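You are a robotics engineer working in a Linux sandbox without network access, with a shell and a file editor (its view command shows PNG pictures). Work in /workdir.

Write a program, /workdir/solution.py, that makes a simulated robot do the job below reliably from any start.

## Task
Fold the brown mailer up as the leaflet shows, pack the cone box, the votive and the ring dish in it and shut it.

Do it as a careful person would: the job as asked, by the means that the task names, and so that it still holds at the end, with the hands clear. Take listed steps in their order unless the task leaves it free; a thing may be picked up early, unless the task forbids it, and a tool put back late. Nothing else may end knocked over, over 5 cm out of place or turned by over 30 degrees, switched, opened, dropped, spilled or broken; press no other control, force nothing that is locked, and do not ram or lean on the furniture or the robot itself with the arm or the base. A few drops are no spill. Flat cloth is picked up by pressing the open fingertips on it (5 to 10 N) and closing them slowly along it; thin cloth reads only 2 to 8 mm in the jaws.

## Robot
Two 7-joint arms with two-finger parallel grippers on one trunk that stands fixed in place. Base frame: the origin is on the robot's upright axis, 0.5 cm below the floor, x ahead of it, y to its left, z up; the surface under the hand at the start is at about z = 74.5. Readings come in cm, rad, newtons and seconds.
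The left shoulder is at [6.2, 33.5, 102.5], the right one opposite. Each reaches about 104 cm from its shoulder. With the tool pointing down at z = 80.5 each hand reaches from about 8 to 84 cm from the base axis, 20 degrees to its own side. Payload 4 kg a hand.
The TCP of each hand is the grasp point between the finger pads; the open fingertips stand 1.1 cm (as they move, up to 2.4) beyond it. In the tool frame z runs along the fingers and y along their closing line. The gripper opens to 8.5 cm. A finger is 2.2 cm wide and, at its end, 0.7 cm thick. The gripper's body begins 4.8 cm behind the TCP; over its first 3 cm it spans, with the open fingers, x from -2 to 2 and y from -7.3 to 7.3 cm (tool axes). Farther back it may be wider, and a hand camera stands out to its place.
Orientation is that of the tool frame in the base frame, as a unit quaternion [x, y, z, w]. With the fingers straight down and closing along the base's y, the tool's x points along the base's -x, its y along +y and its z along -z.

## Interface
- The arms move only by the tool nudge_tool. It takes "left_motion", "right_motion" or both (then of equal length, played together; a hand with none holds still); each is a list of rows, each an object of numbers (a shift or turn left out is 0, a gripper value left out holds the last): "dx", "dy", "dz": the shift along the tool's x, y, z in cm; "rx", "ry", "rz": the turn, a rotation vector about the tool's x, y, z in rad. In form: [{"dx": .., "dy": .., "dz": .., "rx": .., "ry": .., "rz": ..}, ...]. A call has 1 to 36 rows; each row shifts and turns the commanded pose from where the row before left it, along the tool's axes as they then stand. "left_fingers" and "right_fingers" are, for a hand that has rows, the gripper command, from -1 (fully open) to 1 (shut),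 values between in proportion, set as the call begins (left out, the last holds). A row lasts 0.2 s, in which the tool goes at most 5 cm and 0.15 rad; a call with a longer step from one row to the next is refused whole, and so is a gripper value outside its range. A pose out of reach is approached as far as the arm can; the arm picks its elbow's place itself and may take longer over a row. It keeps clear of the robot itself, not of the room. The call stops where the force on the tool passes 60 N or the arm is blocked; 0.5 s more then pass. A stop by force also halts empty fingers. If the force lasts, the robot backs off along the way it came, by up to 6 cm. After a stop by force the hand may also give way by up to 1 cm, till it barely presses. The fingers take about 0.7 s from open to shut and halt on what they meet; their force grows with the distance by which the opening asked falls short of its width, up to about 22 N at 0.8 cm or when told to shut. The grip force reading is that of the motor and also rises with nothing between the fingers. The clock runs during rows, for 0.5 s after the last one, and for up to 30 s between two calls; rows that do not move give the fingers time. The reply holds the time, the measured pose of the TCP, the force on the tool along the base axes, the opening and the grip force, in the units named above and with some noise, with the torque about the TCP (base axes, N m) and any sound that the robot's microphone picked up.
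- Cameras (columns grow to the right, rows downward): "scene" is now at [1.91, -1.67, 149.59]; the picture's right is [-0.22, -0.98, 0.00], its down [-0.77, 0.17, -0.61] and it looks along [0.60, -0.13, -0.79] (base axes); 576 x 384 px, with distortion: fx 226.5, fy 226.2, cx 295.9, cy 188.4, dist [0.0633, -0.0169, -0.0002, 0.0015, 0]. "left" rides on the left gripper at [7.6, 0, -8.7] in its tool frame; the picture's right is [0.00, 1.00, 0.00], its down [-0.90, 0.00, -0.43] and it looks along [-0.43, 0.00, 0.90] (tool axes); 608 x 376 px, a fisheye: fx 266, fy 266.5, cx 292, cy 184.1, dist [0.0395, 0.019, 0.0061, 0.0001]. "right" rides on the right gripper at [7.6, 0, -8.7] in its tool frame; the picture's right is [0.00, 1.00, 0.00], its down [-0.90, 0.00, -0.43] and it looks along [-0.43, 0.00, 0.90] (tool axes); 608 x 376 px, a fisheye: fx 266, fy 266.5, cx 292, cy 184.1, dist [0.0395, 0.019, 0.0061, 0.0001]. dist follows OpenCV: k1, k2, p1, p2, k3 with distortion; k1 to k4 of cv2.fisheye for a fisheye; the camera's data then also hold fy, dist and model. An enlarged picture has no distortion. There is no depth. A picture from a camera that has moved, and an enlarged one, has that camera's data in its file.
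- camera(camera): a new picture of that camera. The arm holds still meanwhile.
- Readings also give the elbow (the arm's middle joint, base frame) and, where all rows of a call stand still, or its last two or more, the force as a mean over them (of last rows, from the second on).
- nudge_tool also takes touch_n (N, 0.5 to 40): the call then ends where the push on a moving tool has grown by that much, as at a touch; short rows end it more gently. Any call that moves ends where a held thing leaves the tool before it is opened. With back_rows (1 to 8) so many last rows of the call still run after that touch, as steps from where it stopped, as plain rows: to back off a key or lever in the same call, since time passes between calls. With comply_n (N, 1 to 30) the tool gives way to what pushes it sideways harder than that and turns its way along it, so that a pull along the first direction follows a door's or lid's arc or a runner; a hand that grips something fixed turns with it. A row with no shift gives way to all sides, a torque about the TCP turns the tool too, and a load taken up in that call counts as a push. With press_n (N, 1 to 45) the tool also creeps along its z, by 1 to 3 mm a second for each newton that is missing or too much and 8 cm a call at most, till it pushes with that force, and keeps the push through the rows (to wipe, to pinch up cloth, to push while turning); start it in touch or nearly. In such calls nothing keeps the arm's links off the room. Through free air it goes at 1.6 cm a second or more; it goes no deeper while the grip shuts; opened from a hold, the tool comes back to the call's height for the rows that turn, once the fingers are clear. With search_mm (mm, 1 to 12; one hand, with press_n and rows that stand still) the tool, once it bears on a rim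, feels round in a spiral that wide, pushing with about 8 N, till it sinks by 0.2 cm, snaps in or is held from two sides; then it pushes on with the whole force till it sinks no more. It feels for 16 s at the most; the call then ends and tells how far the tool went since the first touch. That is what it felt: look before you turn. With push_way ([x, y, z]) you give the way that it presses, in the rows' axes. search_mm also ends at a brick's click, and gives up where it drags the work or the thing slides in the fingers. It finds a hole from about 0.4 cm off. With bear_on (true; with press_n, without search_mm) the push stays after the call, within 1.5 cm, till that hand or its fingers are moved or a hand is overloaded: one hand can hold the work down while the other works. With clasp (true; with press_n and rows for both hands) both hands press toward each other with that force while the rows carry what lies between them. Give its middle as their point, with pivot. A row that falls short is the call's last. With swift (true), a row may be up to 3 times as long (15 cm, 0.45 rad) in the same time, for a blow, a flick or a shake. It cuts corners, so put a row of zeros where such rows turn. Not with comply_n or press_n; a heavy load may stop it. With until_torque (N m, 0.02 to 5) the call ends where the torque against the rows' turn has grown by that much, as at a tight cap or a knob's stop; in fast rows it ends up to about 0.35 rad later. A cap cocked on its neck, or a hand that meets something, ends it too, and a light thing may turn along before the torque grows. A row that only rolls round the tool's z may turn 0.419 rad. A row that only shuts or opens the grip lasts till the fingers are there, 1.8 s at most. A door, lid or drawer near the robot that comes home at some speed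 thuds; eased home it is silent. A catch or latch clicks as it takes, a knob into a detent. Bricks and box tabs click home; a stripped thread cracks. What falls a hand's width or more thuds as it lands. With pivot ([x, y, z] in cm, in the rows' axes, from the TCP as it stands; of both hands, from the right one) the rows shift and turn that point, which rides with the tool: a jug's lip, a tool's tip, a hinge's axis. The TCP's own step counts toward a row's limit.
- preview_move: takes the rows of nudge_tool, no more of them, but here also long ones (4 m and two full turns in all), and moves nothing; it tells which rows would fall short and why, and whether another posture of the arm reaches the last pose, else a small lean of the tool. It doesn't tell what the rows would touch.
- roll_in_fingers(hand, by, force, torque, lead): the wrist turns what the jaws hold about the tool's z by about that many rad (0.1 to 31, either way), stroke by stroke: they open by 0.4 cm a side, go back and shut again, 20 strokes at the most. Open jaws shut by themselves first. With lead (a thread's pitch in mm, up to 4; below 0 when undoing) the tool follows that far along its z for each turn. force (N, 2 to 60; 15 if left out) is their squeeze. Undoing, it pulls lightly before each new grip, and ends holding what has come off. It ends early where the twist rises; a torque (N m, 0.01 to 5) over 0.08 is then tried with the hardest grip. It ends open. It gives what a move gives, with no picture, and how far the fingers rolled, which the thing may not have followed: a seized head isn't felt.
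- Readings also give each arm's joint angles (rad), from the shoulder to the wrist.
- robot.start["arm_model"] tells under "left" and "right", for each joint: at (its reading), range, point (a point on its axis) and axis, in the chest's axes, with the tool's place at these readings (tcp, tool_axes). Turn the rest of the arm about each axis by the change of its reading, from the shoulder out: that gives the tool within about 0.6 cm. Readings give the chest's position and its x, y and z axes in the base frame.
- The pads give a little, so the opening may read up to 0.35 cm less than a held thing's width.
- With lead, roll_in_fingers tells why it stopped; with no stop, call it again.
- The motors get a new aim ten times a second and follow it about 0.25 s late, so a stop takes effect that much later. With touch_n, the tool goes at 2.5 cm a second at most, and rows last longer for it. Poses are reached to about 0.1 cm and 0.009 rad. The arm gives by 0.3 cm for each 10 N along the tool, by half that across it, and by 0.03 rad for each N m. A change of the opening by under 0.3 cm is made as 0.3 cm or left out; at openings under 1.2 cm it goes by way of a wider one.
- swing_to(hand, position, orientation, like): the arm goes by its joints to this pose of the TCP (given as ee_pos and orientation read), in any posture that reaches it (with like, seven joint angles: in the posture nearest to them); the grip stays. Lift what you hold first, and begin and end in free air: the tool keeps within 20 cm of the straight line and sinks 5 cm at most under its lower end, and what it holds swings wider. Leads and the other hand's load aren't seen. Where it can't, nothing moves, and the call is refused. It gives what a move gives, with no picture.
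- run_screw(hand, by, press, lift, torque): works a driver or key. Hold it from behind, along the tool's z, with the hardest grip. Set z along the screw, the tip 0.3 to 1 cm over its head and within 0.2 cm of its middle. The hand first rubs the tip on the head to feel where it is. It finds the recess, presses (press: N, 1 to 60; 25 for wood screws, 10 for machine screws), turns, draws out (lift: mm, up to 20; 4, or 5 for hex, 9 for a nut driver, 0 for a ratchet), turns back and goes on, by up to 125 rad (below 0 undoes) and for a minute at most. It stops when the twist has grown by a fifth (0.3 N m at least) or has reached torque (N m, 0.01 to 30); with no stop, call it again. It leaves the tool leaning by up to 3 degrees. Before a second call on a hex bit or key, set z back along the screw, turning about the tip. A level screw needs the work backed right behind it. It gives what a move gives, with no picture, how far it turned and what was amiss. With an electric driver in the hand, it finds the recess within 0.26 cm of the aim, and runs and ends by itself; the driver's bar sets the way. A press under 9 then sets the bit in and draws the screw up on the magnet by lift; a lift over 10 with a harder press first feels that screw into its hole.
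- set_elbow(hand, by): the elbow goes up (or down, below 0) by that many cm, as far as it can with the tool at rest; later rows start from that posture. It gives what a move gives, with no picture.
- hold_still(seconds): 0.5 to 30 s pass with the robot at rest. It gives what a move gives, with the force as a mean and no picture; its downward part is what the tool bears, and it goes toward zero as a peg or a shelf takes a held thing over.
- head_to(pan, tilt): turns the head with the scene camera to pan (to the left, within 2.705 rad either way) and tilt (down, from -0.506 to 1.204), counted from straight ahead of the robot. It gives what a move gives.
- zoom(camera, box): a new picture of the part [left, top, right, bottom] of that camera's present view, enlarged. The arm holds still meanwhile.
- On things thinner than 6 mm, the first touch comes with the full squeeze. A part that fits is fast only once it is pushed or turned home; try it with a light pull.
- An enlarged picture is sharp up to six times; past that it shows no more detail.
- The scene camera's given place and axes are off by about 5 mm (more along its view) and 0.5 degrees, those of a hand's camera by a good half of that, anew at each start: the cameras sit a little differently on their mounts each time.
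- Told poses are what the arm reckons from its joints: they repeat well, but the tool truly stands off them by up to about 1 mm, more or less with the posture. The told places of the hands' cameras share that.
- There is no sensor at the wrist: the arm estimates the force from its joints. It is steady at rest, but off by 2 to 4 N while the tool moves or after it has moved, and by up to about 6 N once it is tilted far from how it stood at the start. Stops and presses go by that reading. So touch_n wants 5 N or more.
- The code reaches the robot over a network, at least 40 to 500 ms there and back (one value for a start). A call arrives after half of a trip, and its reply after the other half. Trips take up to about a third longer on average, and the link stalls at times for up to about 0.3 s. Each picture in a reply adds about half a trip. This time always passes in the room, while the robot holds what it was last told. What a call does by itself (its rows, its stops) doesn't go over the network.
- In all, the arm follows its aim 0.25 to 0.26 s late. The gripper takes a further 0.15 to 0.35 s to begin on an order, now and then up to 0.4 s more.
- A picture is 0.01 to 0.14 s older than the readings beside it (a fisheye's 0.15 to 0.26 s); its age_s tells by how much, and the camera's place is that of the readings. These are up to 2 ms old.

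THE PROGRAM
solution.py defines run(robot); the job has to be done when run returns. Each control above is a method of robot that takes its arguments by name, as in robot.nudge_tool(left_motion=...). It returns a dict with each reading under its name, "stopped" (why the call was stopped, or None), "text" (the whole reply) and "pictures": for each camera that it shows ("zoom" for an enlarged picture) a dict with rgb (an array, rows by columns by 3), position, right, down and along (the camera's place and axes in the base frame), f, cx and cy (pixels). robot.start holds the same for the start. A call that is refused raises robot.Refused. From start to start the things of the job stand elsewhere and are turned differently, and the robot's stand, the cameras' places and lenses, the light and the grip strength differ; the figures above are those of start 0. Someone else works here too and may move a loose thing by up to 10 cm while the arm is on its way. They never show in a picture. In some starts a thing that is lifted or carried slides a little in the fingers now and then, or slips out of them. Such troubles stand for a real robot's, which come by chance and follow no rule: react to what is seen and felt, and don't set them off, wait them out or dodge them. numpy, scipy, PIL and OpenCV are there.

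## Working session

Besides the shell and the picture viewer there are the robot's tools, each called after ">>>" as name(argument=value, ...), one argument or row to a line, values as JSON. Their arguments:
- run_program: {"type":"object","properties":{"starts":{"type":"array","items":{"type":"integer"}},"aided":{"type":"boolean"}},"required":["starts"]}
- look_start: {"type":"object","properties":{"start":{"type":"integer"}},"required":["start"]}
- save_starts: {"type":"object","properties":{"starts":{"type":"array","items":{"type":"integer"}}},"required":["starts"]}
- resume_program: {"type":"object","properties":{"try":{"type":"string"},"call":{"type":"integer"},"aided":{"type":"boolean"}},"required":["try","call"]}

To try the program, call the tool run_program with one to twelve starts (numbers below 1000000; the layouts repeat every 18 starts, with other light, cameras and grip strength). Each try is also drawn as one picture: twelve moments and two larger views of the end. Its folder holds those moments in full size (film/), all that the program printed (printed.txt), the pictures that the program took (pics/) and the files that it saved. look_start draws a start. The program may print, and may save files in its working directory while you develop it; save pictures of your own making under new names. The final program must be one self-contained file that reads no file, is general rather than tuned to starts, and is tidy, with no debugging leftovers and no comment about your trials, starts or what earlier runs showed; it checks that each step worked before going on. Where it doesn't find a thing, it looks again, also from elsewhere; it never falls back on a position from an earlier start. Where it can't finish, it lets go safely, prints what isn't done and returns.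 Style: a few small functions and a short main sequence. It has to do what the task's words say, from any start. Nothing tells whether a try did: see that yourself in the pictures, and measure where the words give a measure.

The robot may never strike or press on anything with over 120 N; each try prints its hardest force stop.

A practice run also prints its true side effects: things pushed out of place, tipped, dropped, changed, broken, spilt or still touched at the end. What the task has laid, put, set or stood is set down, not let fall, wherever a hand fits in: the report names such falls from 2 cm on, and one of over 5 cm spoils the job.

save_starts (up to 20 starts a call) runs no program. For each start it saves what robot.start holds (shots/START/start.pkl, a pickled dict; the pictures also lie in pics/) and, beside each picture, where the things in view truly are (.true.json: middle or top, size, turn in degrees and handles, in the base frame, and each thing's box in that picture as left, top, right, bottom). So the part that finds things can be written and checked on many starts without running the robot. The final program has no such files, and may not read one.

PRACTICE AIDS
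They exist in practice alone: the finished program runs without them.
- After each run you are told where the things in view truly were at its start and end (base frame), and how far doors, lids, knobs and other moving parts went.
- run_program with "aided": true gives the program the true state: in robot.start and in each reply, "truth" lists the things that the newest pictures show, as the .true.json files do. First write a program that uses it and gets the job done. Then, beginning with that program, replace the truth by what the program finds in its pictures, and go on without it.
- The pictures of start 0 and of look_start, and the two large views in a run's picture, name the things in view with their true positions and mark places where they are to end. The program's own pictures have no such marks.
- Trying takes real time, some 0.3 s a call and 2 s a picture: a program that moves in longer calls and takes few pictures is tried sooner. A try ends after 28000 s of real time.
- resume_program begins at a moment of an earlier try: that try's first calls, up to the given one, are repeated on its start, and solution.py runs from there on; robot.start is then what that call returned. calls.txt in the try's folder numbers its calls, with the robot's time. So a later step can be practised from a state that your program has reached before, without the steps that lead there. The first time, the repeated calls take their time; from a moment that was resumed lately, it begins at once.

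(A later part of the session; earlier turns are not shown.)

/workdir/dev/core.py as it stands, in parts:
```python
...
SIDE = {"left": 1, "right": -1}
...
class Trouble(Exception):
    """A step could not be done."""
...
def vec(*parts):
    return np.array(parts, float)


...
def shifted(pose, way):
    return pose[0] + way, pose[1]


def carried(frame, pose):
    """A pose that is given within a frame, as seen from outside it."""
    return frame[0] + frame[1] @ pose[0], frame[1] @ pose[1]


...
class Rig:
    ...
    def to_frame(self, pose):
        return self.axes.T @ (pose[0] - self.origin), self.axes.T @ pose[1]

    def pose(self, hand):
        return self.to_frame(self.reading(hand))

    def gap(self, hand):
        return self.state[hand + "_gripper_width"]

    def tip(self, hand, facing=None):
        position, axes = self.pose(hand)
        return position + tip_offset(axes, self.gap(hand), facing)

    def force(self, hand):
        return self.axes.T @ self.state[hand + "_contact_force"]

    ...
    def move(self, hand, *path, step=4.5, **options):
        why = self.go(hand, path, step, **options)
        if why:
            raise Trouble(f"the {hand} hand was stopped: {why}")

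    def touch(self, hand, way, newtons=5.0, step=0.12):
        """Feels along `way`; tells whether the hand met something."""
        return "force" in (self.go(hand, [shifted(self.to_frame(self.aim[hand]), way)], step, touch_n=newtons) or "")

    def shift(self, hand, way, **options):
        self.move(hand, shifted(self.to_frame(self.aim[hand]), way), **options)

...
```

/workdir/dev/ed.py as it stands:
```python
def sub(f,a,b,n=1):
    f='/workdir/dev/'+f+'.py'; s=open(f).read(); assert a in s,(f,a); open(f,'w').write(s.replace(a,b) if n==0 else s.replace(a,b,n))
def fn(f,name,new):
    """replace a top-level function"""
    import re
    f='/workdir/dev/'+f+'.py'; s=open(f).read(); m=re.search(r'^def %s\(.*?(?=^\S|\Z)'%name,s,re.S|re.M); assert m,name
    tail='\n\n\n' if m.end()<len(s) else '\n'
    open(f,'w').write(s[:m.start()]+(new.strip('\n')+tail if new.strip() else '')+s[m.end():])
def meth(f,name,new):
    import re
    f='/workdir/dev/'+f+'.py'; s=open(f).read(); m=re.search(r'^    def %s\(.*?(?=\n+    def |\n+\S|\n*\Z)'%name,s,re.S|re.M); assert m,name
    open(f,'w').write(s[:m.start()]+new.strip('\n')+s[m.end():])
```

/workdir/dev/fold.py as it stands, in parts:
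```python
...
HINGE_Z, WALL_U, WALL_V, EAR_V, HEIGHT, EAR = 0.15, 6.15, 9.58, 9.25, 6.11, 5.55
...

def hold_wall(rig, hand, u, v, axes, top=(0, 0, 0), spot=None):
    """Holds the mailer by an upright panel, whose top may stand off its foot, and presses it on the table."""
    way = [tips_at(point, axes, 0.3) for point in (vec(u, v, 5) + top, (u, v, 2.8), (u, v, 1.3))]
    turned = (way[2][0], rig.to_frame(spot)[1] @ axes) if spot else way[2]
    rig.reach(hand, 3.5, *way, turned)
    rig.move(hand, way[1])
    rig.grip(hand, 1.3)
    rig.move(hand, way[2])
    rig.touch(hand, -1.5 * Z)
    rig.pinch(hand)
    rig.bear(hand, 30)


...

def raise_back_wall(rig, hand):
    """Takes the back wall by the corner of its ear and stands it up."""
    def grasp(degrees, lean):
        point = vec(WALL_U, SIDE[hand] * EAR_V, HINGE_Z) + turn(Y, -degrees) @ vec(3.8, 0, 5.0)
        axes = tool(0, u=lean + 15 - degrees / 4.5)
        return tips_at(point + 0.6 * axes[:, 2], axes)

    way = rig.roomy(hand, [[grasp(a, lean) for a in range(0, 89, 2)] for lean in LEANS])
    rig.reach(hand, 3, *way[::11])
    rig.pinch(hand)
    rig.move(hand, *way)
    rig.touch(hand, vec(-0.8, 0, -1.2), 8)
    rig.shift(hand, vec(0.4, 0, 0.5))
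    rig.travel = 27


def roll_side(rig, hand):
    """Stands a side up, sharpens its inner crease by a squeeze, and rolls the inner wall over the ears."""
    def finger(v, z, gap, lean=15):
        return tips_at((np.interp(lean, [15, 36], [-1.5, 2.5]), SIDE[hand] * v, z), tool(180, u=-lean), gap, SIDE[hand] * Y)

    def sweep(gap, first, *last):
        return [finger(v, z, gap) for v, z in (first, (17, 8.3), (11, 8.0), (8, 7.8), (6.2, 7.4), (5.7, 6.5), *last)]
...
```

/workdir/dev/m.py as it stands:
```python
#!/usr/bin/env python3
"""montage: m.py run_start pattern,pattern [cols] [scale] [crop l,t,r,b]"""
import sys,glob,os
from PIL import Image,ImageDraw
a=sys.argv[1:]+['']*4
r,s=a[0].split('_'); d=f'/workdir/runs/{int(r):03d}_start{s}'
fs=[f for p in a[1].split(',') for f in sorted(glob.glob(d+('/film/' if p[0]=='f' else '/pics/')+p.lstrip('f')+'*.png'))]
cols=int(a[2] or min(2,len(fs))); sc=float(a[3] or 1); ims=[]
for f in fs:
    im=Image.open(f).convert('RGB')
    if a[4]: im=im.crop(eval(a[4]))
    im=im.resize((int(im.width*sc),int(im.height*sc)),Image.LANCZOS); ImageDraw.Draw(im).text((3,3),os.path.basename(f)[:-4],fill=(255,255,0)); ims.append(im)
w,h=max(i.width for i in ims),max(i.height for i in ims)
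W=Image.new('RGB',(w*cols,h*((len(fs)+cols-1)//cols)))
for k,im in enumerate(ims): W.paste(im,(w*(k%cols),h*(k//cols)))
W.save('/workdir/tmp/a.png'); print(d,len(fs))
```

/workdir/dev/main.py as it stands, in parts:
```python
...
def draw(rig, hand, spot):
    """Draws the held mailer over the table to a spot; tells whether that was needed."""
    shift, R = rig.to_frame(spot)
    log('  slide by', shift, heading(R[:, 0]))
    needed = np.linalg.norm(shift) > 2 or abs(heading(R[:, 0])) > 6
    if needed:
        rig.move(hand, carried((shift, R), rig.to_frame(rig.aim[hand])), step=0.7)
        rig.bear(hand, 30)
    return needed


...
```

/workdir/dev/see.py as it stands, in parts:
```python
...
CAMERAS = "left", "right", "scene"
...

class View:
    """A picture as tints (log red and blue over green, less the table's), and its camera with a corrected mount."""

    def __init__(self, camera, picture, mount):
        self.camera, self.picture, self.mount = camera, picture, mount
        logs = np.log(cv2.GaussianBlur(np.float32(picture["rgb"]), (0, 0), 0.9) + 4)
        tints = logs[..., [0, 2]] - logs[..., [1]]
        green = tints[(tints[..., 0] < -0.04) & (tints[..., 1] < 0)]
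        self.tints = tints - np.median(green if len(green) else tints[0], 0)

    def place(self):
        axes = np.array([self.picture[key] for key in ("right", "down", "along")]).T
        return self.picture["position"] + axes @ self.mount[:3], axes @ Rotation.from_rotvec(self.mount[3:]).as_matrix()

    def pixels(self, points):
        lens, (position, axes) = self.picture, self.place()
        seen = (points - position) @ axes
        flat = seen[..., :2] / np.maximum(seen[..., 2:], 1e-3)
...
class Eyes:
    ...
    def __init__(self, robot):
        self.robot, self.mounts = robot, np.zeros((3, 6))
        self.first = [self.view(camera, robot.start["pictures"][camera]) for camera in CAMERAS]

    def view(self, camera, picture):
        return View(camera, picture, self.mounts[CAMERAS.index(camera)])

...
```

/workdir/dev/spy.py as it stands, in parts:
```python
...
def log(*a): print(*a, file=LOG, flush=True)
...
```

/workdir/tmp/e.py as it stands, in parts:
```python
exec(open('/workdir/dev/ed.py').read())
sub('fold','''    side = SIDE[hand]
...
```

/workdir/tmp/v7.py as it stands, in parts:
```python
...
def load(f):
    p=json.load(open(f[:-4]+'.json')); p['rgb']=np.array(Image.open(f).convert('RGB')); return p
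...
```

>>> resume_program(
  try="073_start47",
  call=512,
  aided=true,
)

```text
start 47: the program ran to its end; ended at 1499 s after 20 calls; force stops 0; side effects: none; picture: runs/081_start47/film.png
truly, at the start (base frame, cm): brown mailer middle [43.4, -7.4, 73.8], turned -67.0 degrees; cone box middle [65.3, -31.1, 74.6], turned -107.0 degrees; brown mailer inside top [43.8, -7.2, 73.9], turned -67.0 degrees; votive middle [56.4, 24.3, 74.7], turned 99.0 degrees; ring dish middle [76.2, -14.6, 74.5], turned 99.0 degrees; brown mailer left lid wing middle [56.2, 9.6, 73.8], turned to 0.0 degrees (shut 90.0, open 0.0); brown mailer left back ear middle [47.1, 7.2, 73.8], turned to 0.0 degrees (shut 90.0, open 0.0); brown mailer lid middle [60.2, -0.3, 73.8], turned to -0.0 degrees (shut 90.0, open 0.0); brown mailer back wall middle [51.9, -3.8, 73.8], turned to -0.0 degrees (shut 90.0, open 0.0); brown mailer left outer wall middle [38.5, 4.3, 73.8], turned to 0.0 degrees (shut 90.0, open 0.0); brown mailer tuck flap middle [68.2, 3.0, 73.8], turned to -0.0 degrees (shut 90.0, open 0.0); brown mailer left wall top middle [37.2, 7.4, 73.8], turned to 0.0 degrees (shut 90.0, open 0.0); brown mailer left inner wall middle [35.9, 10.5, 73.8], turned to 0.0 degrees (shut 90.0, open 0.0); drain pin middle [49.9, 31.4, 76.4], turned -77.0 degrees; drain pin middle [45.2, 30.4, 76.4], turned -77.0 degrees; brown mailer right inner wall middle [50.9, -25.2, 73.8], turned to 0.0 degrees (shut 90.0, open 0.0)
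truly, at the end (base frame, cm): brown mailer middle [53.9, -4.7, 73.8], turned -78.0 degrees; brown mailer lid middle [53.9, -4.7, 79.6], turned to 90.9 degrees (shut 90.0, open 0.0); brown mailer tuck flap middle [48.4, -5.8, 76.7], turned to 93.7 degrees (shut 90.0, open 0.0); brown mailer front wall middle [47.8, -5.9, 76.8], turned to 89.3 degrees (shut 90.0, open 0.0); brown mailer left lid wing middle [52.2, 3.5, 77.4], turned to 94.0 degrees (shut 90.0, open 0.0); brown mailer left wall top middle [52.1, 4.4, 79.9], turned to 93.5 degrees (shut 90.0, open 0.0); brown mailer right lid wing middle [55.6, -12.9, 77.4], turned to 91.1 degrees (shut 90.0, open 0.0); brown mailer right wall top middle [55.8, -13.7, 79.9], turned to 84.8 degrees (shut 90.0, open 0.0); brown mailer left front ear middle [48.7, 3.7, 76.7], turned to 89.5 degrees (shut 90.0, open 0.0); brown mailer back wall middle [59.9, -3.4, 76.8], turned to 91.2 degrees (shut 90.0, open 0.0); brown mailer left inner wall middle [52.1, 4.0, 76.8], turned to 85.9 degrees (shut 90.0, open 0.0); brown mailer right inner wall middle [55.7, -13.4, 76.9], turned to 94.5 degrees (shut 90.0, open 0.0); brown mailer left outer wall middle [52.0, 4.7, 76.8], turned to 89.6 degrees (shut 90.0, open 0.0); brown mailer right outer wall middle [55.8, -14.1, 76.8], turned to 89.6 degrees (shut 90.0, open 0.0); drain pin middle [45.2, 30.4, 76.4], turned -77.0 degrees; drain pin middle [40.5, 29.3, 76.4], turned -77.0 degrees
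truly, parts that move: brown mailer left lid wing turns from 90 (shut) to 0 (open) degrees: 0 at the start, 0 to 94.1 on the way, 94 at the end; brown mailer left back ear turns from 90 (shut) to 0 (open) degrees: 0 at the start, 0 to 0 on the way, 0 at the end; brown mailer lid turns from 90 (shut) to 0 (open) degrees: -0 at the start, -0 to 91 on the way, 90.9 at the end; brown mailer back wall turns from 90 (shut) to 0 (open) degrees: -0 at the start, -0 to 91.3 on the way, 91.2 at the end; brown mailer left outer wall turns from 90 (shut) to 0 (open) degrees: 0 at the start, 0 to 89.6 on the way, 89.6 at the end; brown mailer tuck flap turns from 90 (shut) to 0 (open) degrees: -0 at the start, -0 to 98.2 on the way, 93.7 at the end; brown mailer left wall top turns from 90 (shut) to 0 (open) degrees: 0 at the start, 0 to 93.5 on the way, 93.5 at the end; brown mailer left inner wall turns from 90 (shut) to 0 (open) degrees: 0 at the start, 0 to 85.9 on the way, 85.9 at the end
```

```bash
cd /workdir; dev/l | grep -E '\*\*|!|Tr|Err' | cut -c1-230
```

```text
** 0.8 [-1.14 -0.06  4.4 ] [-3.03 -0.01  6.69] [84.8, 96.3, 89.7, 91.3]
** 30 [-1.16 -0.16  4.1 ] [-3.04 -0.01  6.66] [85.2, 96.3, 89.7, 91.3]
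** -> [-2.43  0.11  0.4 ] [-3.06  0.    6.93] [83.4, 95.7, 89.7, 91.2]
** -> [-2.35 -0.01  0.6 ] [-3.07 -0.01  6.91] [83.4, 95.7, 89.7, 91.2]
** 1.5 [-0.25  0.77  8.7 ] [-2.67 -0.06  6.04] [91.0, 92.7, 89.3, 91.3]
** 10 [-0.15  0.75  8.8 ] [-2.66 -0.04  6.03] [91.0, 92.7, 89.3, 91.3]
** -> [-1.46 -0.61 -0.1 ] [-3.1   0.07  6.84] [84.3, 94.8, 89.3, 91.2]
** -> [-1.26 -0.65  0.2 ] [-3.1   0.07  6.83] [84.3, 94.8, 89.3, 91.2]
** 1.5 [0.81 0.44 9.3 ] [-2.7   0.04  6.06] [91.0, 93.3, 89.3, 91.3]
** 30 [0.69 0.36 9.  ] [-2.72  0.04  6.06] [91.0, 93.3, 89.3, 91.3]
** -> [-0.77 -0.25  0.5 ] [-3.04  0.08  6.85] [84.1, 95.0, 89.3, 91.2]
** -> [-0.75 -0.15  0.6 ] [-3.04  0.08  6.86] [84.0, 95.1, 89.3, 91.2]
** 1.5 [0.98 1.22 9.8 ] [-2.74  0.02  6.09] [91.0, 93.7, 89.3, 91.3]
** 30 [1.05 1.11 9.6 ] [-2.75  0.01  6.08] [91.0, 93.7, 89.3, 91.3]
** -> [-1.2  -0.36  0.  ] [-3.09  0.1   6.86] [90.9, 93.7, 89.3, 91.2]
** -> [-1.2  -0.36 -0.1 ] [-3.08  0.1   6.85] [90.9, 93.7, 89.3, 91.2]
** [-1.12 -0.48 -0.1 ] [-3.08  0.1   6.85] [90.9, 93.7, 89.3, 91.2]
** [-1.12 -0.48 -0.2 ] [-3.08  0.1   6.85] [90.9, 93.7, 89.3, 91.2]
** [-1.03 -0.5   0.  ] [-3.08  0.1   6.85] [90.9, 93.7, 89.3, 91.2]
```

```bash
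cd /workdir; python3 - <<'EOF'
import json,glob
t=json.load(open(glob.glob('/workdir/shots/0/pics/*scene*.true.json')[0]))
for x in (t if isinstance(t,list) else t.get('things',t)):
    if any(k in x['name'] for k in ('inside','tuck','lid')) or x['name']=='brown mailer': print(x)
EOF
```

```text
{'name': 'brown mailer', 'centre': [46.7, -16.1, 74.7], 'size': [19.1, 12.3, 0.3], 'yaw': -86.0, 'tilt': 0, 'foot_top_z': [74.5, 74.8], 'box': [278, 193, 334, 231]}
{'name': 'brown mailer inside', 'top': [47.1, -16.1, 74.8], 'size': [14.7, 9.6], 'yaw': -86.0}
```

```bash
cd /workdir; dev/l 73 42 | grep -B1 'check' | cut -c1-100 | head -8; ls runs/073_start42/pics | grep png | sed -n 1,40p | tr '\n' ' '; for s in 36 37 38 39 42 43 44 46 47 48 50 52; do dev/l 73 $s | grep check | awk '{printf "%s ", $3}'; echo; done
```

```text
52 crease  l[-11.2,6.5,11.0]w0.00/20 F[1,1,-1]
  check fold_front_wall 0.00
--
67 fold_front_ear  l[-10.0,6.1,11.1]w0.00/19 F[0,1,1]
  check fold_front_ear 0.00
--
83 crease  l[8.9,14.1,11.1]w0.00/20 F[2,0,-0]
  check fold_back_ear 0.00
000_left.png 000_right.png 000_scene.png 016_left.png 027_right.png 035_left.png 036_right.png 037_scene.png 045_left.png 046_right.png 047_scene.png 069_left.png 070_right.png 071_scene.png 087_left.png 088_right.png 089_scene.png 106_left.png 107_right.png 108_scene.png 126_left.png 127_right.png 128_scene.png 142_left.png 143_right.png 144_scene.png 160_right.png 161_left.png 162_scene.png 211_right.png 212_scene.png 232_right.png 248_right.png -1.00 -1.00 -1.00 -1.00 -1.00 -1.00 -1.00 -1.00 -1.00 0.00 
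-1.00 -1.00 -1.00 -1.00 -1.00 -1.00 -1.00 -1.00 -1.00 0.00 
-1.00 -1.00 -1.00 -1.00 -1.00 -1.00 -1.00 
-1.00 -1.00 -1.00 -1.00 -1.00 -1.00 -1.00 -1.00 -1.00 0.00 
0.00 0.00 0.00 0.00 -1.00 -1.00 -1.00 
-1.00 -1.00 -1.00 -1.00 -1.00 -1.00 -1.00 
1.00 -1.00 -1.00 -1.00 -1.00 -1.00 -1.00 -1.00 
-1.00 -1.00 -1.00 -1.00 -1.00 -1.00 -1.00 
-0.59 -1.00 -1.00 -1.00 -1.00 -1.00 -1.00 -1.00 -1.00 0.00 
-1.00 -1.00 -1.00 -1.00 -1.00 -1.00 -1.00 
1.00 1.00 -1.00 -1.00 -1.00 -1.00 -1.00 
-1.00 -1.00 -1.00 -1.00 -1.00 -1.00 -1.00 -1.00 -1.00 0.00 
```

```bash
cd /workdir; python3 dev/m.py 073_start42 069_left,126_left,035_left,160_right 2 0.75; cat > tmp/v1.py <<'EOF'
import numpy as np, cv2, glob
for f in ['069_left','126_left','035_left','000_left','160_right','037_scene']:
    rgb=cv2.imread(f'/workdir/runs/073_start42/pics/{f}.png')[...,::-1]
    logs = np.log(cv2.GaussianBlur(np.float32(rgb), (0, 0), 0.9) + 4)
    t = logs[..., [0, 2]] - logs[..., [1]]
    g=t[(t[...,0]<-0.04)&(t[...,1]<0)]; m=np.median(g,0)
    d=t-m; c=d[d[...,0]>0.22]
    print(f,m.round(2),len(g),np.median(c,0).round(2),np.median(rgb[d[...,0]>0.22],0))
EOF
python3 tmp/v1.py
```

```text
069_left [-0.07 -0.06] 778 [ 0.32 -0.14] [106.  81.  58.]
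126_left [-0.07 -0.05] 633 [ 0.29 -0.12] [63. 50. 43.]
035_left [-0.07 -0.05] 593 [ 0.32 -0.18] [85. 60. 46.]
000_left [-0.12 -0.11] 1550 [ 0.4  -0.15] [156. 112.  76.]
160_right [-0.09 -0.21] 72046 [ 0.32 -0.12] [103.  80.  55.]
037_scene [-0.14 -0.13] 28732 [ 0.24 -0.01] [103.  88.  74.]Traceback (most recent call last):
  File "/workdir/dev/m.py", line 13, in <module>
    w,h=max(i.width for i in ims),max(i.height for i in ims)
        ~~~^^^^^^^^^^^^^^^^^^^^^^
ValueError: max() iterable argument is empty
```

View /workdir/tmp/a.png

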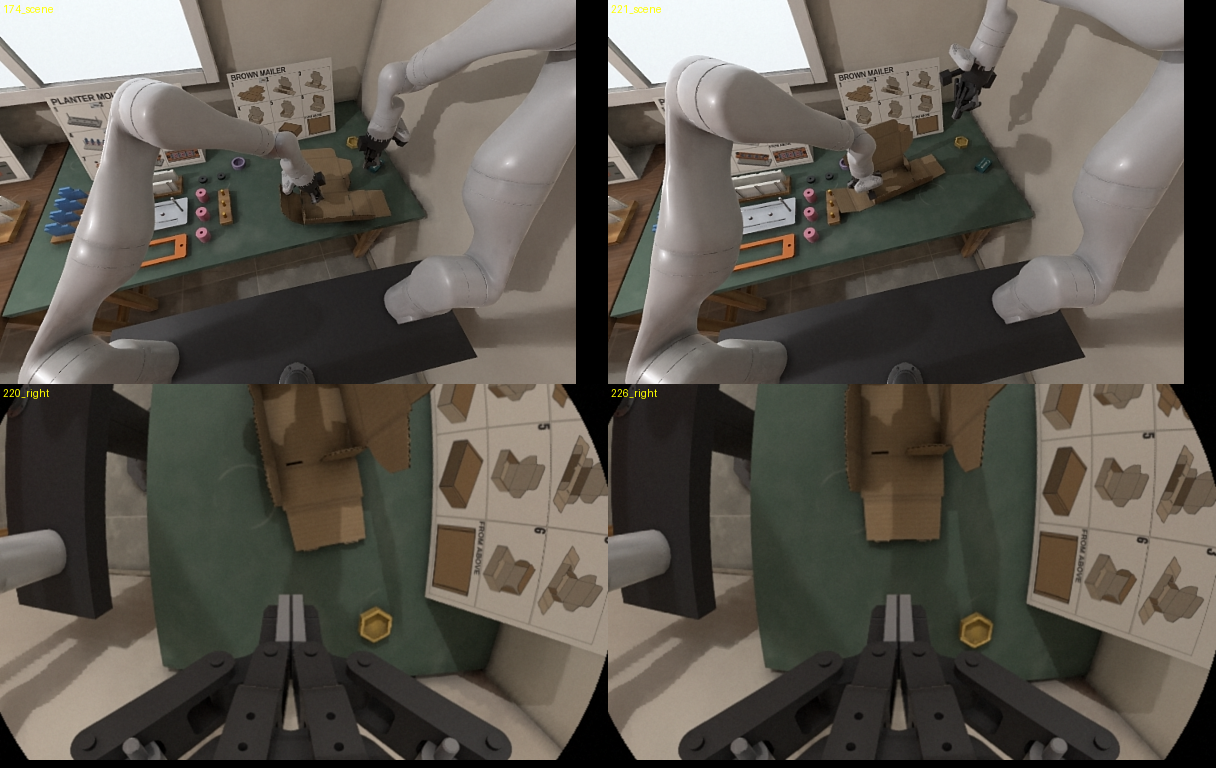

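```bash
cd /workdir; cat > tmp/v1.py <<'EOF'
import numpy as np, cv2, glob, collections
def new(t):
    few=t[::3,::3].reshape(-1,2); red=few@(2,1)
    m=np.median(few[red<=np.percentile(red,7)],0)
    for _ in range(3): m=np.median(few[np.linalg.norm(few-m,axis=1)<0.1],0)
    return m,(np.linalg.norm(few-m,axis=1)<0.08).mean()
for d in sorted(glob.glob('/workdir/runs/073_*'))+['/workdir/shots/*']:
  out=[]
  for cam in ('left','right','scene'):
    R=[]
    for f in sorted(glob.glob(f'{d}/pics/*_{cam}.png')):
        rgb=cv2.imread(f)[...,::-1]
        logs = np.log(cv2.GaussianBlur(np.float32(rgb), (0, 0), 0.9) + 4)
        t = logs[..., [0, 2]] - logs[..., [1]]
        g=t[(t[...,0]<-0.04)&(t[...,1]<0)]; m=np.median(g,0); n,fr=new(t)
        R.append([*m,*n,fr])
    R=np.array(R); med=np.median(R[:,2:4],0)
    out.append('%s %5.2f %5.2f dev %.2f old %.2f fr %.2f'%(cam[0],*med,np.abs(R[:,2:4]-med).max(),np.abs(R[:,:2]-R[:,2:4]).max(),R[:,4].min()))
  print(d[-3:],' | '.join(out))
EOF
python3 tmp/v1.py
```

```text
t36 l -0.20 -0.09 dev 0.02 old 0.00 fr 0.07 | r -0.15 -0.14 dev 0.19 old 0.14 fr 0.09 | s -0.15 -0.12 dev 0.01 old 0.00 fr 0.07
t37 l -0.06 -0.19 dev 0.02 old 0.01 fr 0.06 | r -0.12 -0.17 dev 0.19 old 0.15 fr 0.07 | s -0.17 -0.14 dev 0.01 old 0.00 fr 0.07
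t38 l -0.08 -0.16 dev 0.02 old 0.01 fr 0.07 | r -0.11 -0.17 dev 0.20 old 0.15 fr 0.08 | s -0.14 -0.12 dev 0.02 old 0.00 fr 0.06
t39 l -0.15 -0.15 dev 0.02 old 0.00 fr 0.06 | r -0.12 -0.18 dev 0.20 old 0.16 fr 0.09 | s -0.12 -0.17 dev 0.00 old 0.00 fr 0.10
t42 l  0.01 -0.23 dev 0.02 old 0.19 fr 0.06 | r -0.09 -0.19 dev 0.19 old 0.16 fr 0.03 | s -0.14 -0.13 dev 0.01 old 0.00 fr 0.09
t43 l -0.18 -0.13 dev 0.02 old 0.00 fr 0.07 | r -0.20 -0.12 dev 0.21 old 0.13 fr 0.09 | s -0.17 -0.13 dev 0.02 old 0.00 fr 0.06
t44 l -0.16 -0.12 dev 0.02 old 0.00 fr 0.07 | r -0.15 -0.12 dev 0.19 old 0.13 fr 0.10 | s -0.11 -0.12 dev 0.01 old 0.00 fr 0.10
t46 l -0.21 -0.06 dev 0.01 old 0.00 fr 0.08 | r -0.13 -0.12 dev 0.19 old 0.13 fr 0.08 | s -0.14 -0.14 dev 0.00 old 0.00 fr 0.07
t47 l -0.13 -0.19 dev 0.03 old 0.00 fr 0.07 | r -0.12 -0.20 dev 0.20 old 0.16 fr 0.08 | s -0.14 -0.16 dev 0.01 old 0.00 fr 0.09
t48 l -0.05 -0.18 dev 0.01 old 0.01 fr 0.07 | r -0.12 -0.12 dev 0.19 old 0.14 fr 0.09 | s -0.14 -0.14 dev 0.00 old 0.00 fr 0.06
t50 l -0.10 -0.13 dev 0.02 old 0.00 fr 0.07 | r  0.01 -0.09 dev 0.14 old 0.15 fr 0.09 | s -0.15 -0.11 dev 0.00 old 0.00 fr 0.06
t52 l -0.15 -0.11 dev 0.02 old 0.00 fr 0.08 | r -0.13 -0.13 dev 0.18 old 0.12 fr 0.08 | s -0.17 -0.09 dev 0.01 old 0.00 fr 0.06
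s/* l -0.14 -0.13 dev 0.09 old 0.01 fr 0.21 | r -0.14 -0.16 dev 0.05 old 0.00 fr 0.12 | s -0.15 -0.13 dev 0.06 old 0.01 fr 0.05
```

```bash
cd /workdir; cat > tmp/e1.py <<'EOF'
exec(open('/workdir/dev/ed.py').read())
sub('see','''class View:
    """A picture as tints (log red and blue over green, less the table's), and its camera with a corrected mount."""

    def __init__(self, camera, picture, mount):
        self.camera, self.picture, self.mount = camera, picture, mount
        logs = np.log(cv2.GaussianBlur(np.float32(picture["rgb"]), (0, 0), 0.9) + 4)
        tints = logs[..., [0, 2]] - logs[..., [1]]
        green = tints[(tints[..., 0] < -0.04) & (tints[..., 1] < 0)]
        self.tints = tints - np.median(green if len(green) else tints[0], 0)
''','''def tints(picture):
    """Per pixel: the logarithms of red and of blue over green, which shadows leave alone."""
    logs = np.log(cv2.GaussianBlur(np.float32(picture["rgb"]), (0, 0), 0.9) + 4)
    return logs[..., [0, 2]] - logs[..., [1]]


def table_tint(picture):
    """How a camera renders the table, which is the greenest large area in view."""
    pixels = tints(picture).reshape(-1, 2)
    tint = np.median(pixels[pixels @ (2, 1) <= np.percentile(pixels @ (2, 1), 7)], 0)
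    for _ in range(3):
        tint = np.median(pixels[np.linalg.norm(pixels - tint, axis=1) < 0.1], 0)
    return tint


class View:
    """A picture as tints less the table's, and its camera with a corrected mount."""

    def __init__(self, camera, picture, mount, table):
        self.camera, self.picture, self.mount, self.tints = camera, picture, mount, tints(picture) - table
''')
sub('see','''        self.first = [self.view''','''        self.tables = {camera: table_tint(robot.start["pictures"][camera]) for camera in CAMERAS}
        self.first = [self.view''')
sub('see','self.mounts[CAMERAS.index(camera)])','self.mounts[CAMERAS.index(camera)], self.tables[camera])')
EOF
python3 tmp/e1.py; for s in 46 50 38 52; do echo "-- $s"; dev/l 73 $s | grep -E 'raise_back_wall|hold_wall|draw|slide|let_go' | sed -n '/raise_back_wall/,$p' | grep -E '=|slide| T ' | head -13 | sed 's/raise_back_wall/rbw/; s/hold_wall/hw/' | cut -c1-140; done
```

```text
-- 46
157 rbw S r[9.5,-11.6,11.0]w3.00/0 F[-1,1,1] M=0.0,0.2,0.2y-1t0
161 rbw  r[4.3,-10.0,6.0]w0.36/36 F[11,-4,6] bw=43 rbe=88 row=1 M=-0.8,-0.2,0.2y-4t0
162 rbw  r[3.8,-9.5,5.7]w0.33/36 F[7,-4,19] bw=57 M=0.0,0.0,0.2y-2t0
163 rbw T r[3.6,-9.4,5.5]w0.33/36 F[3,2,1] bw=61 M=0.0,0.2,0.2y-2t0
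164 rbw  r[3.6,-9.4,5.9]w0.26/36 F[0,3,0] bw=59 fw=92 M=0.0,0.2,0.5y-1t2
165 let_go  l[-6.1,2.9,0.6]w0.33/35 F[1,-3,7] M=0.0,0.0,0.5y-1t2
166 let_go G l[-6.1,2.9,0.7]w3.46/0 F[-0,-0,2] fw=79 M=0.2,0.0,0.5y-1t2
167 let_go  l[-6.2,3.0,26.9]w3.46/0 F[-0,-1,0] M=0.0,0.0,0.5y-1t2
173 hw T l[2.3,8.7,0.7]w1.29/0 F[-1,-1,3] bw=60 low=38 M=0.0,0.0,0.5y-2t1
175 hw P l[2.3,8.7,0.5]w0.33/35 F[-9,2,29] bw=61
177 let_go G r[3.2,-9.4,5.7]w3.00/0 F[1,2,1] lbe=96 M=0.0,0.0,0.2y-2t0
178 let_go  r[3.1,-9.3,26.9]w3.00/0 F[-0,1,1] M=0.0,0.2,0.2y-2t0
  slide by [-3.46 -7.65  0.  ] -1.5851068182466632
-- 50
194 rbw  r[3.5,-9.4,5.0]w0.32/26 F[9,-0,-1] bw=58 rbe=89 row=1 M=0.2,0.0,0.2y-1t0
195 rbw  r[2.2,-9.2,4.0]w0.32/26 F[7,-5,3] bw=76 M=0.2,0.2,0.2y0t0
196 rbw T r[1.2,-9.2,2.8]w0.32/26 F[5,-3,4] bw=90
197 rbw  r[1.2,-9.3,2.9]w0.32/26 F[2,-2,-2] bw=89 rbe=88
198 let_go  l[-6.1,3.0,0.6]w0.32/26 F[-6,1,14] fw=89 M=0.0,0.2,0.2y0t0
199 let_go G l[-6.2,3.1,0.7]w3.47/0 F[1,-1,-0] fw=81 rbe=89 M=-0.2,0.2,0.2y0t0
200 let_go  l[-6.3,3.1,26.3]w3.47/0 F[1,-2,0] rbe=88 M=0.0,0.2,0.2y0t0
203 let_go G l[-6.5,3.4,25.6]w5.00/0 F[1,-3,1] rbe=89
205 let_go  r[1.1,-9.1,2.9]w0.29/26 F[-1,-0,0] bw=88 M=-0.2,0.2,0.2y0t0
206 let_go G r[1.0,-9.1,2.9]w1.80/0 F[-1,1,-2] bw=41 rbe=88 row=0 M=0.2,0.2,2.5y0t22
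207 let_go  r[1.0,-9.2,27.0]w1.80/0 F[-1,-0,-3] fw=78 M=1.0,0.5,4.2y-2t40
-- 38
157 rbw S r[9.9,-9.3,11.0]w3.00/0 F[-1,0,0] M=0.0,0.0,0.2y0t0
158 rbw  r[9.7,-9.2,4.6]w3.00/0 F[-1,1,2] M=0.0,0.2,0.2y0t0
160 rbw  r[3.8,-9.7,5.5]w0.31/37 F[12,-6,8] bw=49 rbe=89 row=1 M=-0.5,-0.2,0.2y-3t0
161 rbw  r[2.6,-9.2,4.4]w0.31/37 F[5,-6,18] bw=69 M=0.0,0.0,0.2y-1t0
162 rbw T r[1.6,-9.2,3.1]w0.31/36 F[1,-6,18] bw=85 M=0.0,0.2,0.2y-1t0
163 rbw  r[1.7,-9.2,3.1]w0.31/37 F[2,-4,8] rbe=88
164 let_go  l[-6.1,2.9,0.6]w0.31/36 F[-4,4,13] fw=89 M=0.0,0.2,0.2y-2t0
165 let_go G l[-6.1,3.0,0.7]w3.47/0 F[-0,-0,-1] fw=79 M=0.0,0.2,0.2y-1t0
168 hw S l[2.2,8.7,27.1]w3.47/0 F[-1,0,-0] M=-0.2,0.2,0.2y-1t0
171 hw G l[2.2,8.8,2.8]w1.29/0 F[-1,2,0] lbe=94
173 hw T l[2.2,8.7,0.7]w1.29/0 F[-0,0,1]
175 hw P l[2.2,8.7,0.6]w0.27/37 F[-8,10,29] M=0.0,0.2,0.2y-1t0
176 let_go  r[1.6,-9.3,3.4]w0.27/37 F[-1,1,-3] bw=86 M=0.0,0.0,0.2y-2t1
-- 52
156 rbw  r[3.7,-9.8,5.6]w0.32/32 F[13,-6,10] bw=49 lfe=87 row=1 M=-0.8,-0.2,0.2y-2t0
157 rbw  r[2.8,-9.3,4.5]w0.32/32 F[5,-7,19] bw=69 M=0.0,0.0,0.2y-1t0
158 rbw T r[1.7,-9.3,3.2]w0.32/32 F[1,-5,18] bw=85
159 rbw  r[1.9,-9.2,3.2]w0.32/32 F[1,-4,8] bw=84 M=0.0,0.2,0.2y-1t0
160 let_go  l[-6.2,2.9,0.6]w0.32/32 F[1,8,15] bw=85 lfe=86 M=0.0,0.0,0.2y0t0
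161 let_go G l[-6.1,3.0,0.7]w3.49/0 F[-0,1,-3] fw=80 M=0.0,0.2,0.2y0t0
167 hw G l[2.3,8.8,2.8]w1.28/0 F[2,4,-1] lbe=94
169 hw T l[2.3,8.7,0.6]w1.28/0 F[1,2,-3] lbe=95
171 hw P l[2.3,8.8,0.6]w0.27/32 F[0,16,29] rbe=90 M=0.0,0.0,0.2y0t0
172 let_go  r[1.9,-9.3,3.5]w0.27/32 F[0,0,-2] bw=86 M=0.0,0.0,0.5y0t1
173 let_go G r[2.0,-9.2,3.7]w2.99/0 F[2,0,0] M=0.0,0.0,0.2y0t0
  slide by [17.25  3.3   0.  ] -20.798716331153617
179 draw  l[22.0,10.2,0.6]w0.27/32 F[-10,-1,27] fw=79 lbe=95 low=42 M=17.2,2.5,0.5y-18t1
```

```bash
cd /workdir; cat > tmp/e1.py <<'EOF'
exec(open('/workdir/dev/ed.py').read())
sub('fold','''    rig.touch(hand, vec(-0.8, 0, -1.2), 8)
    rig.shift(hand, vec(0.4, 0, 0.5))
    rig.travel = 27
''','''    rig.travel = 27
    for _ in range(9):
        rest = vec(1.1, SIDE[hand] * EAR_V, 2.2) - rig.tip(hand)
        if rest[2] < -0.7 and rig.force(hand)[2] < 26:
            rig.shift(hand, 0.5 * rest / np.linalg.norm(rest), step=0.2)
    rig.move(hand, rig.pose(hand))
    if rig.tip(hand)[2] > 4 or rig.gap(hand) < 0.12:
        raise Trouble("the back wall did not come up")
''')
sub('main','carried((shift, R), rig.to_frame(rig.aim[hand])), step=0.7)','eased, carried((shift, R), eased), step=0.7)')
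sub('main','''    if needed:
''','''    if needed:
        eased = shifted(rig.pose(hand), 0.4 * Z)
''')
EOF
python3 tmp/e1.py; cat dev/d18; sed -n 1,52p dev/dry.py | cut -c1-220; dev/l 73 50 | grep -E 'room' | tail -3; grep -E '^200 ' runs/073_start50/joints.txt
```

```text
#!/bin/bash
cd /workdir; export OMP_NUM_THREADS=1; python3 tmp/d7.py 0 1 2 3 4 5 6 7 8 > tmp/o0 2>&1 & python3 tmp/d7.py 9 10 11 12 13 14 15 16 17 > tmp/o1 2>&1; wait; cat tmp/o0 tmp/o1 | sed 's/\. / /g; s/\.\]/]/g; s/\[ */[/g; s/  */ /g'
"""kinematic stand-in for the robot"""
import pickle, json, glob, sys, time
src = ''.join(open(f'/workdir/dev/{n}.py').read() for n in ('core','see','fold','pack','main') if glob.glob(f'/workdir/dev/{n}.py'))
exec(compile(src,'src','exec'))
np.set_printoptions(precision=2, suppress=True, linewidth=200)
def log(*a): pass
def truth(n):
    T={}
    for f in glob.glob(f'/workdir/shots/{n}/pics/*.true.json'):
        d=json.load(open(f)); d=d if isinstance(d,list) else d.get('things',d)
        for t in d: T[t['name']]=t
    return T
class Dry:
    class Refused(Exception): pass
    def __init__(s,n):
        s.start=pickle.load(open(f'/workdir/shots/{n}/start.pkl','rb')); s.st={k:v for k,v in s.start.items()}
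        s.arms={h:Arm(s.start['arm_model'][h],vec(*s.start['chest position'])) for h in SIDE}; s.st['text']='click'; s.st['stopped']=None; s.rig=None; s.worst=99
    def put(s,h,p,R,q):
        s.st[h+'_ee_pos']=list(p); s.st[h+'_orientation']=list(Rotation.from_matrix(R).as_quat()); s.st[h+'_joint angles']=list(q)
    def nudge_tool(s,**k):
        s.st['stopped']=None
        for h in SIDE:
            if h+'_fingers' in k: s.st[h+'_gripper_width']=max(0.2,4.25*(1-k[h+'_fingers']))
            rs=k.get(h+'_motion',[])
            if 'touch_n' in k: rs=rs[:int(len(rs)*0.55)]; s.st['stopped']='force'
            for r in rs:
                p=vec(*s.st[h+'_ee_pos']); R=Rotation.from_quat(s.st[h+'_orientation']).as_matrix()
                d=[r.get(a,0) for a in ('dx','dy','dz','rx','ry','rz')]
                p=p+R@d[:3]; R=R@Rotation.from_rotvec(d[3:]).as_matrix()
                q,m=s.arms[h].solve((p,R),np.array([s.st[h+'_joint angles']]),3)
                s.put(h,p,R,q[0])
                w=s.rig.room(h,q)[0] if m[0]<0.02 else -20
                if w<s.worst:
                    import traceback
                    s.worst=w; s.why='/'.join([f.name for f in traceback.extract_stack()][-6:-3])+'.'+h[0]+' '+str(min(parts(s.rig,h,q).items(),key=lambda kv:np.ravel(kv[1])[0]))
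        return dict(s.st)
    def swing_to(s,hand,position,orientation,like):
        s.st['stopped']=None; s.put(hand,position,Rotation.from_quat(orientation).as_matrix(),like); return dict(s.st)
    def hold_still(s,seconds): s.st['stopped']=None; return dict(s.st)
def parts(g,hand,joints):
    arm, other = g.arms[hand], OTHER[hand]
    balls, others = arm.balls(joints), g.arms[other].balls(g.joints(other))[0]
    x, y, z = balls.transpose(2, 0, 1)
    D=cdist(balls.reshape(-1, 3), others) - Arm.RADII
    gaps = dict(wall=balls @ g.wall[0] - g.wall[1], mast=np.hypot(x + 2, y) - 8, bar=np.maximum(x - 14, z - 90), other=D.min(1).reshape(x.shape) - 1)
    out={k:(round((v-Arm.RADII).min(),1),int((v-Arm.RADII).argmin())) for k,v in gaps.items()}
    out['other']+=(int(D[out['other'][1]].argmin()),)
    out['play']=round(25*arm.play(joints)[0],1); return {k:tuple(map(float,v)) if isinstance(v,tuple) else float(v) for k,v in out.items()}
def explain(g,hand,path):
    route,room=g.route(hand,path); print('room',room)
    arm=g.arms[hand]; q=route[-1:]
    for j in route: print(' swing',j,parts(g,hand,j[None]))
   room 4.1 1 [-0.19  0.78 -0.19  1.3  -0.01  1.29  2.57]
   room -9.1 1 [ 0.79  0.92  0.23  0.45 -0.14  1.57  2.94]
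Trouble: the left arm has no room for its next move trial/run/fold_sides/hold_wall/reach
200 let_go  l 0.64,0.83,-0.14,0.70,-0.16,1.58,-1.68 e 31,15,131 r 0.11,0.61,-0.06,1.97,0.17,0.52,2.23 e 30,-31,137
```

```bash
cd /workdir; sed -n 53,80p dev/dry.py | cut -c1-200 | grep -A8 -E 'def (setup|from_run)'; cat dev/dry2.py | cut -c1-200 | head -32; cat tmp/d7.py | cut -c1-220
```

```text
def setup(n):
    r=Dry(n); g=Rig(r); r.rig=g; T=truth(n); m=T['brown mailer']
    g.origin=vec(*m['centre'][:2],T['votive']['foot_top_z'][0]); g.axes=turn(Z,m['yaw']+90); g.T=T
    return g
def explain_rows(g,hand,path):
    arm=g.arms[hand]; q=g.joints(hand)
    for i,pose in enumerate(in_steps([g.to_base(p) for p in [g.pose(hand),*path]],4.0)):
        q,m=arm.solve(pose,q,2)
        if i%2==0: print(' rows',q[0],m.round(3),parts(g,hand,q))
--
def from_run(g,run,call=None):
    L=open(f'/workdir/runs/{run}/joints.txt').read().strip().split('\n')
    w=(L[-1] if call is None else [l for l in L if l.startswith(f'{call} ')][0]).split()
    for h in SIDE:
        q=np.array([[float(x) for x in w[w.index(h[0])+1].split(',')]]); _,_,p,R=g.arms[h].shape(q); g.robot.put(h,p[0],R[0],q[0])
    g.state=dict(g.robot.st); g.aim={h:g.reading(h) for h in SIDE}
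exec(open('/workdir/dev/dry.py').read())
import traceback
R=[]; THR=1.5; ROOMS=[]
def reach(self, hand, gap, *path):
    self.rise(hand); self.grip(hand, gap)
    full=[self.above(path[0]), *path, self.above(path[-1])]
    route, room = self.route(hand, path); st=traceback.extract_stack(); name=st[-2].name if st[-2].name!='pry' else st[-3].name
    ROOMS.append((room,name.replace('fold_','')+'.'+hand[0]))
    if room<THR:
        arm=self.arms[hand]; q=route[-1:]; W=[(v if not isinstance(v,tuple) else v[0],'S'+k,v) for j in route for k,v in parts(self,hand,j[None]).items()]
        for pose in in_steps([self.to_base(p) for p in full],4.0):
            q,m=arm.solve(pose,q,2); W+=[(v if not isinstance(v,tuple) else v[0],k,v) for k,v in parts(self,hand,q).items()]+([(-20,'miss',float(m[0].round(2)))] if m[0]>0.05 else [])
        R.append(f"{ROOMS[-1][1]} {room:.1f} {min(W,key=lambda w:w[0])[1:]};".replace('.0,',',').replace("'",''))
    for joints, position, axes in zip(route, *self.arms[hand].shape(route)[2:]):
        self.take(self.robot.swing_to(hand=hand, position=position.tolist(), like=joints.tolist(), orientation=Rotation.from_matrix(axes).as_quat().tolist()))
        self.aim[hand] = self.reading(hand)
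    self.move(hand, path[0])
Rig.reach=reach
exec(open('/workdir/dev/dry2.py').read()); THR=0.5
def search(v,shape,mid,r=100): return (g.true,1) if shape is BLANK else (None,float(np.linalg.norm(vec(*g.T[shape.name]['centre'][:2])-mid[:2])<r))
def find(g,e,shape,views):
    if shape is BLANK: return g.true[0].copy(),g.true[1]
    t=g.T[shape.name]; return vec(*t['centre'][:2],g.origin[2]),turn(Z,t['yaw']+90*(shape is CONE_BOX))
Eyes.look=lambda s,*c: s.first
Eyes.fit=lambda s,v,sh,pose,**k:(pose,99)
def job(g,e):
    v=survey(g,e); a,b=(work_spot(g,v,c) for c in (SIDES_ROOM,LID_ROOM)); log('spot',(a[0],round(heading(a[1][:,0])))); fold_flat(g,e); fold_sides(g,e,a); pack(g,e); fold_lid(g,e,b); tip_lid(g,'left'); shut_lid(g,'left')
def fold(rig,eyes,step,hand,*a): step(rig,hand)
_put,_pick=put,pick
def pick(g,e,shape,plan): g.cur=shape; return _pick(g,e,shape,plan) or True
def put(g,plan):
    _put(g,plan); P,Q=plan.path[-1]; Q=Q@plan.grasp[1].T; P=P-Q@plan.grasp[0]; p,Rr=g.to_base((P,Q)); g.T[g.cur.name]=dict(centre=p,yaw=heading(Rr[:,0])-90*(g.cur is CONE_BOX))
    if len(plan.path)==6: R.append(f'[{g.cur.name[:4]} {plan.hand[0]} {plan.pose[0][:2].round()} y{heading(plan.pose[1][:,0]):.0f} l{np.degrees(np.arccos(-plan.grasp[1][2,2])):.0f}'+(f' STAGE {P[:2].round()}]' if len(pla
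def log(*a):
    if a[0]=='spot': R.append(f'S{a[1][0][:2]}{a[1][1]}')
_bare=bare; _plans=plans; LAST=[]
def plans(*a): LAST[:]=a; return _plans(*a)
def cause(self,hand,path):
    route, room = self.route(hand, path); arm=self.arms[hand]; q=route[-1:]; W=[(v if not isinstance(v,tuple) else v[0],'S'+k,v) for j in route for k,v in parts(self,hand,j[None]).items()]
    for i,pose in enumerate(in_steps([[self.to_base(p) for p in [self.above(path[0]), *path, self.above(path[-1])]]],4.0)[0]):
        q,m=arm.solve(pose,q,2); W+=[(v if not isinstance(v,tuple) else v[0],k+str(i),v) for k,v in parts(self,hand,q).items()]+([(-99+i,'miss'+str(i),0)] if m[0]>0.05 else [])
    w=min(W,key=lambda w:w[0]); return f"{room:.0f}{w[1]}"+(f"b{w[2][1]:.0f}" if isinstance(w[2],tuple) else '')
for n in map(int,sys.argv[1:]):
    g=setup(n); g.true=g.origin.copy(),g.axes.copy(); T0=dict(g.T); R.clear(); t=time.time()
    def bare(views,P):
        L=(P-g.true[0])@g.true[1]
        return _bare(views,P) if P.ndim>2 else _bare(views,P)|np.array([cv2.pointPolygonTest(np.float32(1.08*BLANK.outline),(float(a),float(b)),False)>0 for a,b,_ in L])|np.any([(np.linalg.norm((P-T0[x.shape.name]['centr
    try: job(g,Eyes(g.robot))
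    except Trouble as x: 
        P=list(_plans(*LAST)); R.append(f'FAIL {x} {LAST[1][:2].round()} y{LAST[2]:.0f} spots {len(LAST[3])} plans {len(P)}: '+' '.join(f"{p.hand[0]}{len(p.path)}:{cause(g,p.hand,p.path[3:0:-1]+p.path)}" for p in P[:10])
    print(n,g.true[0][:2].round(),'>',g.origin[:2].round(),round(heading(g.axes[:,0])),*R,'worst %.1f %s'%(g.robot.worst,g.robot.why) if g.robot.worst<0 else '',flush=True)
```

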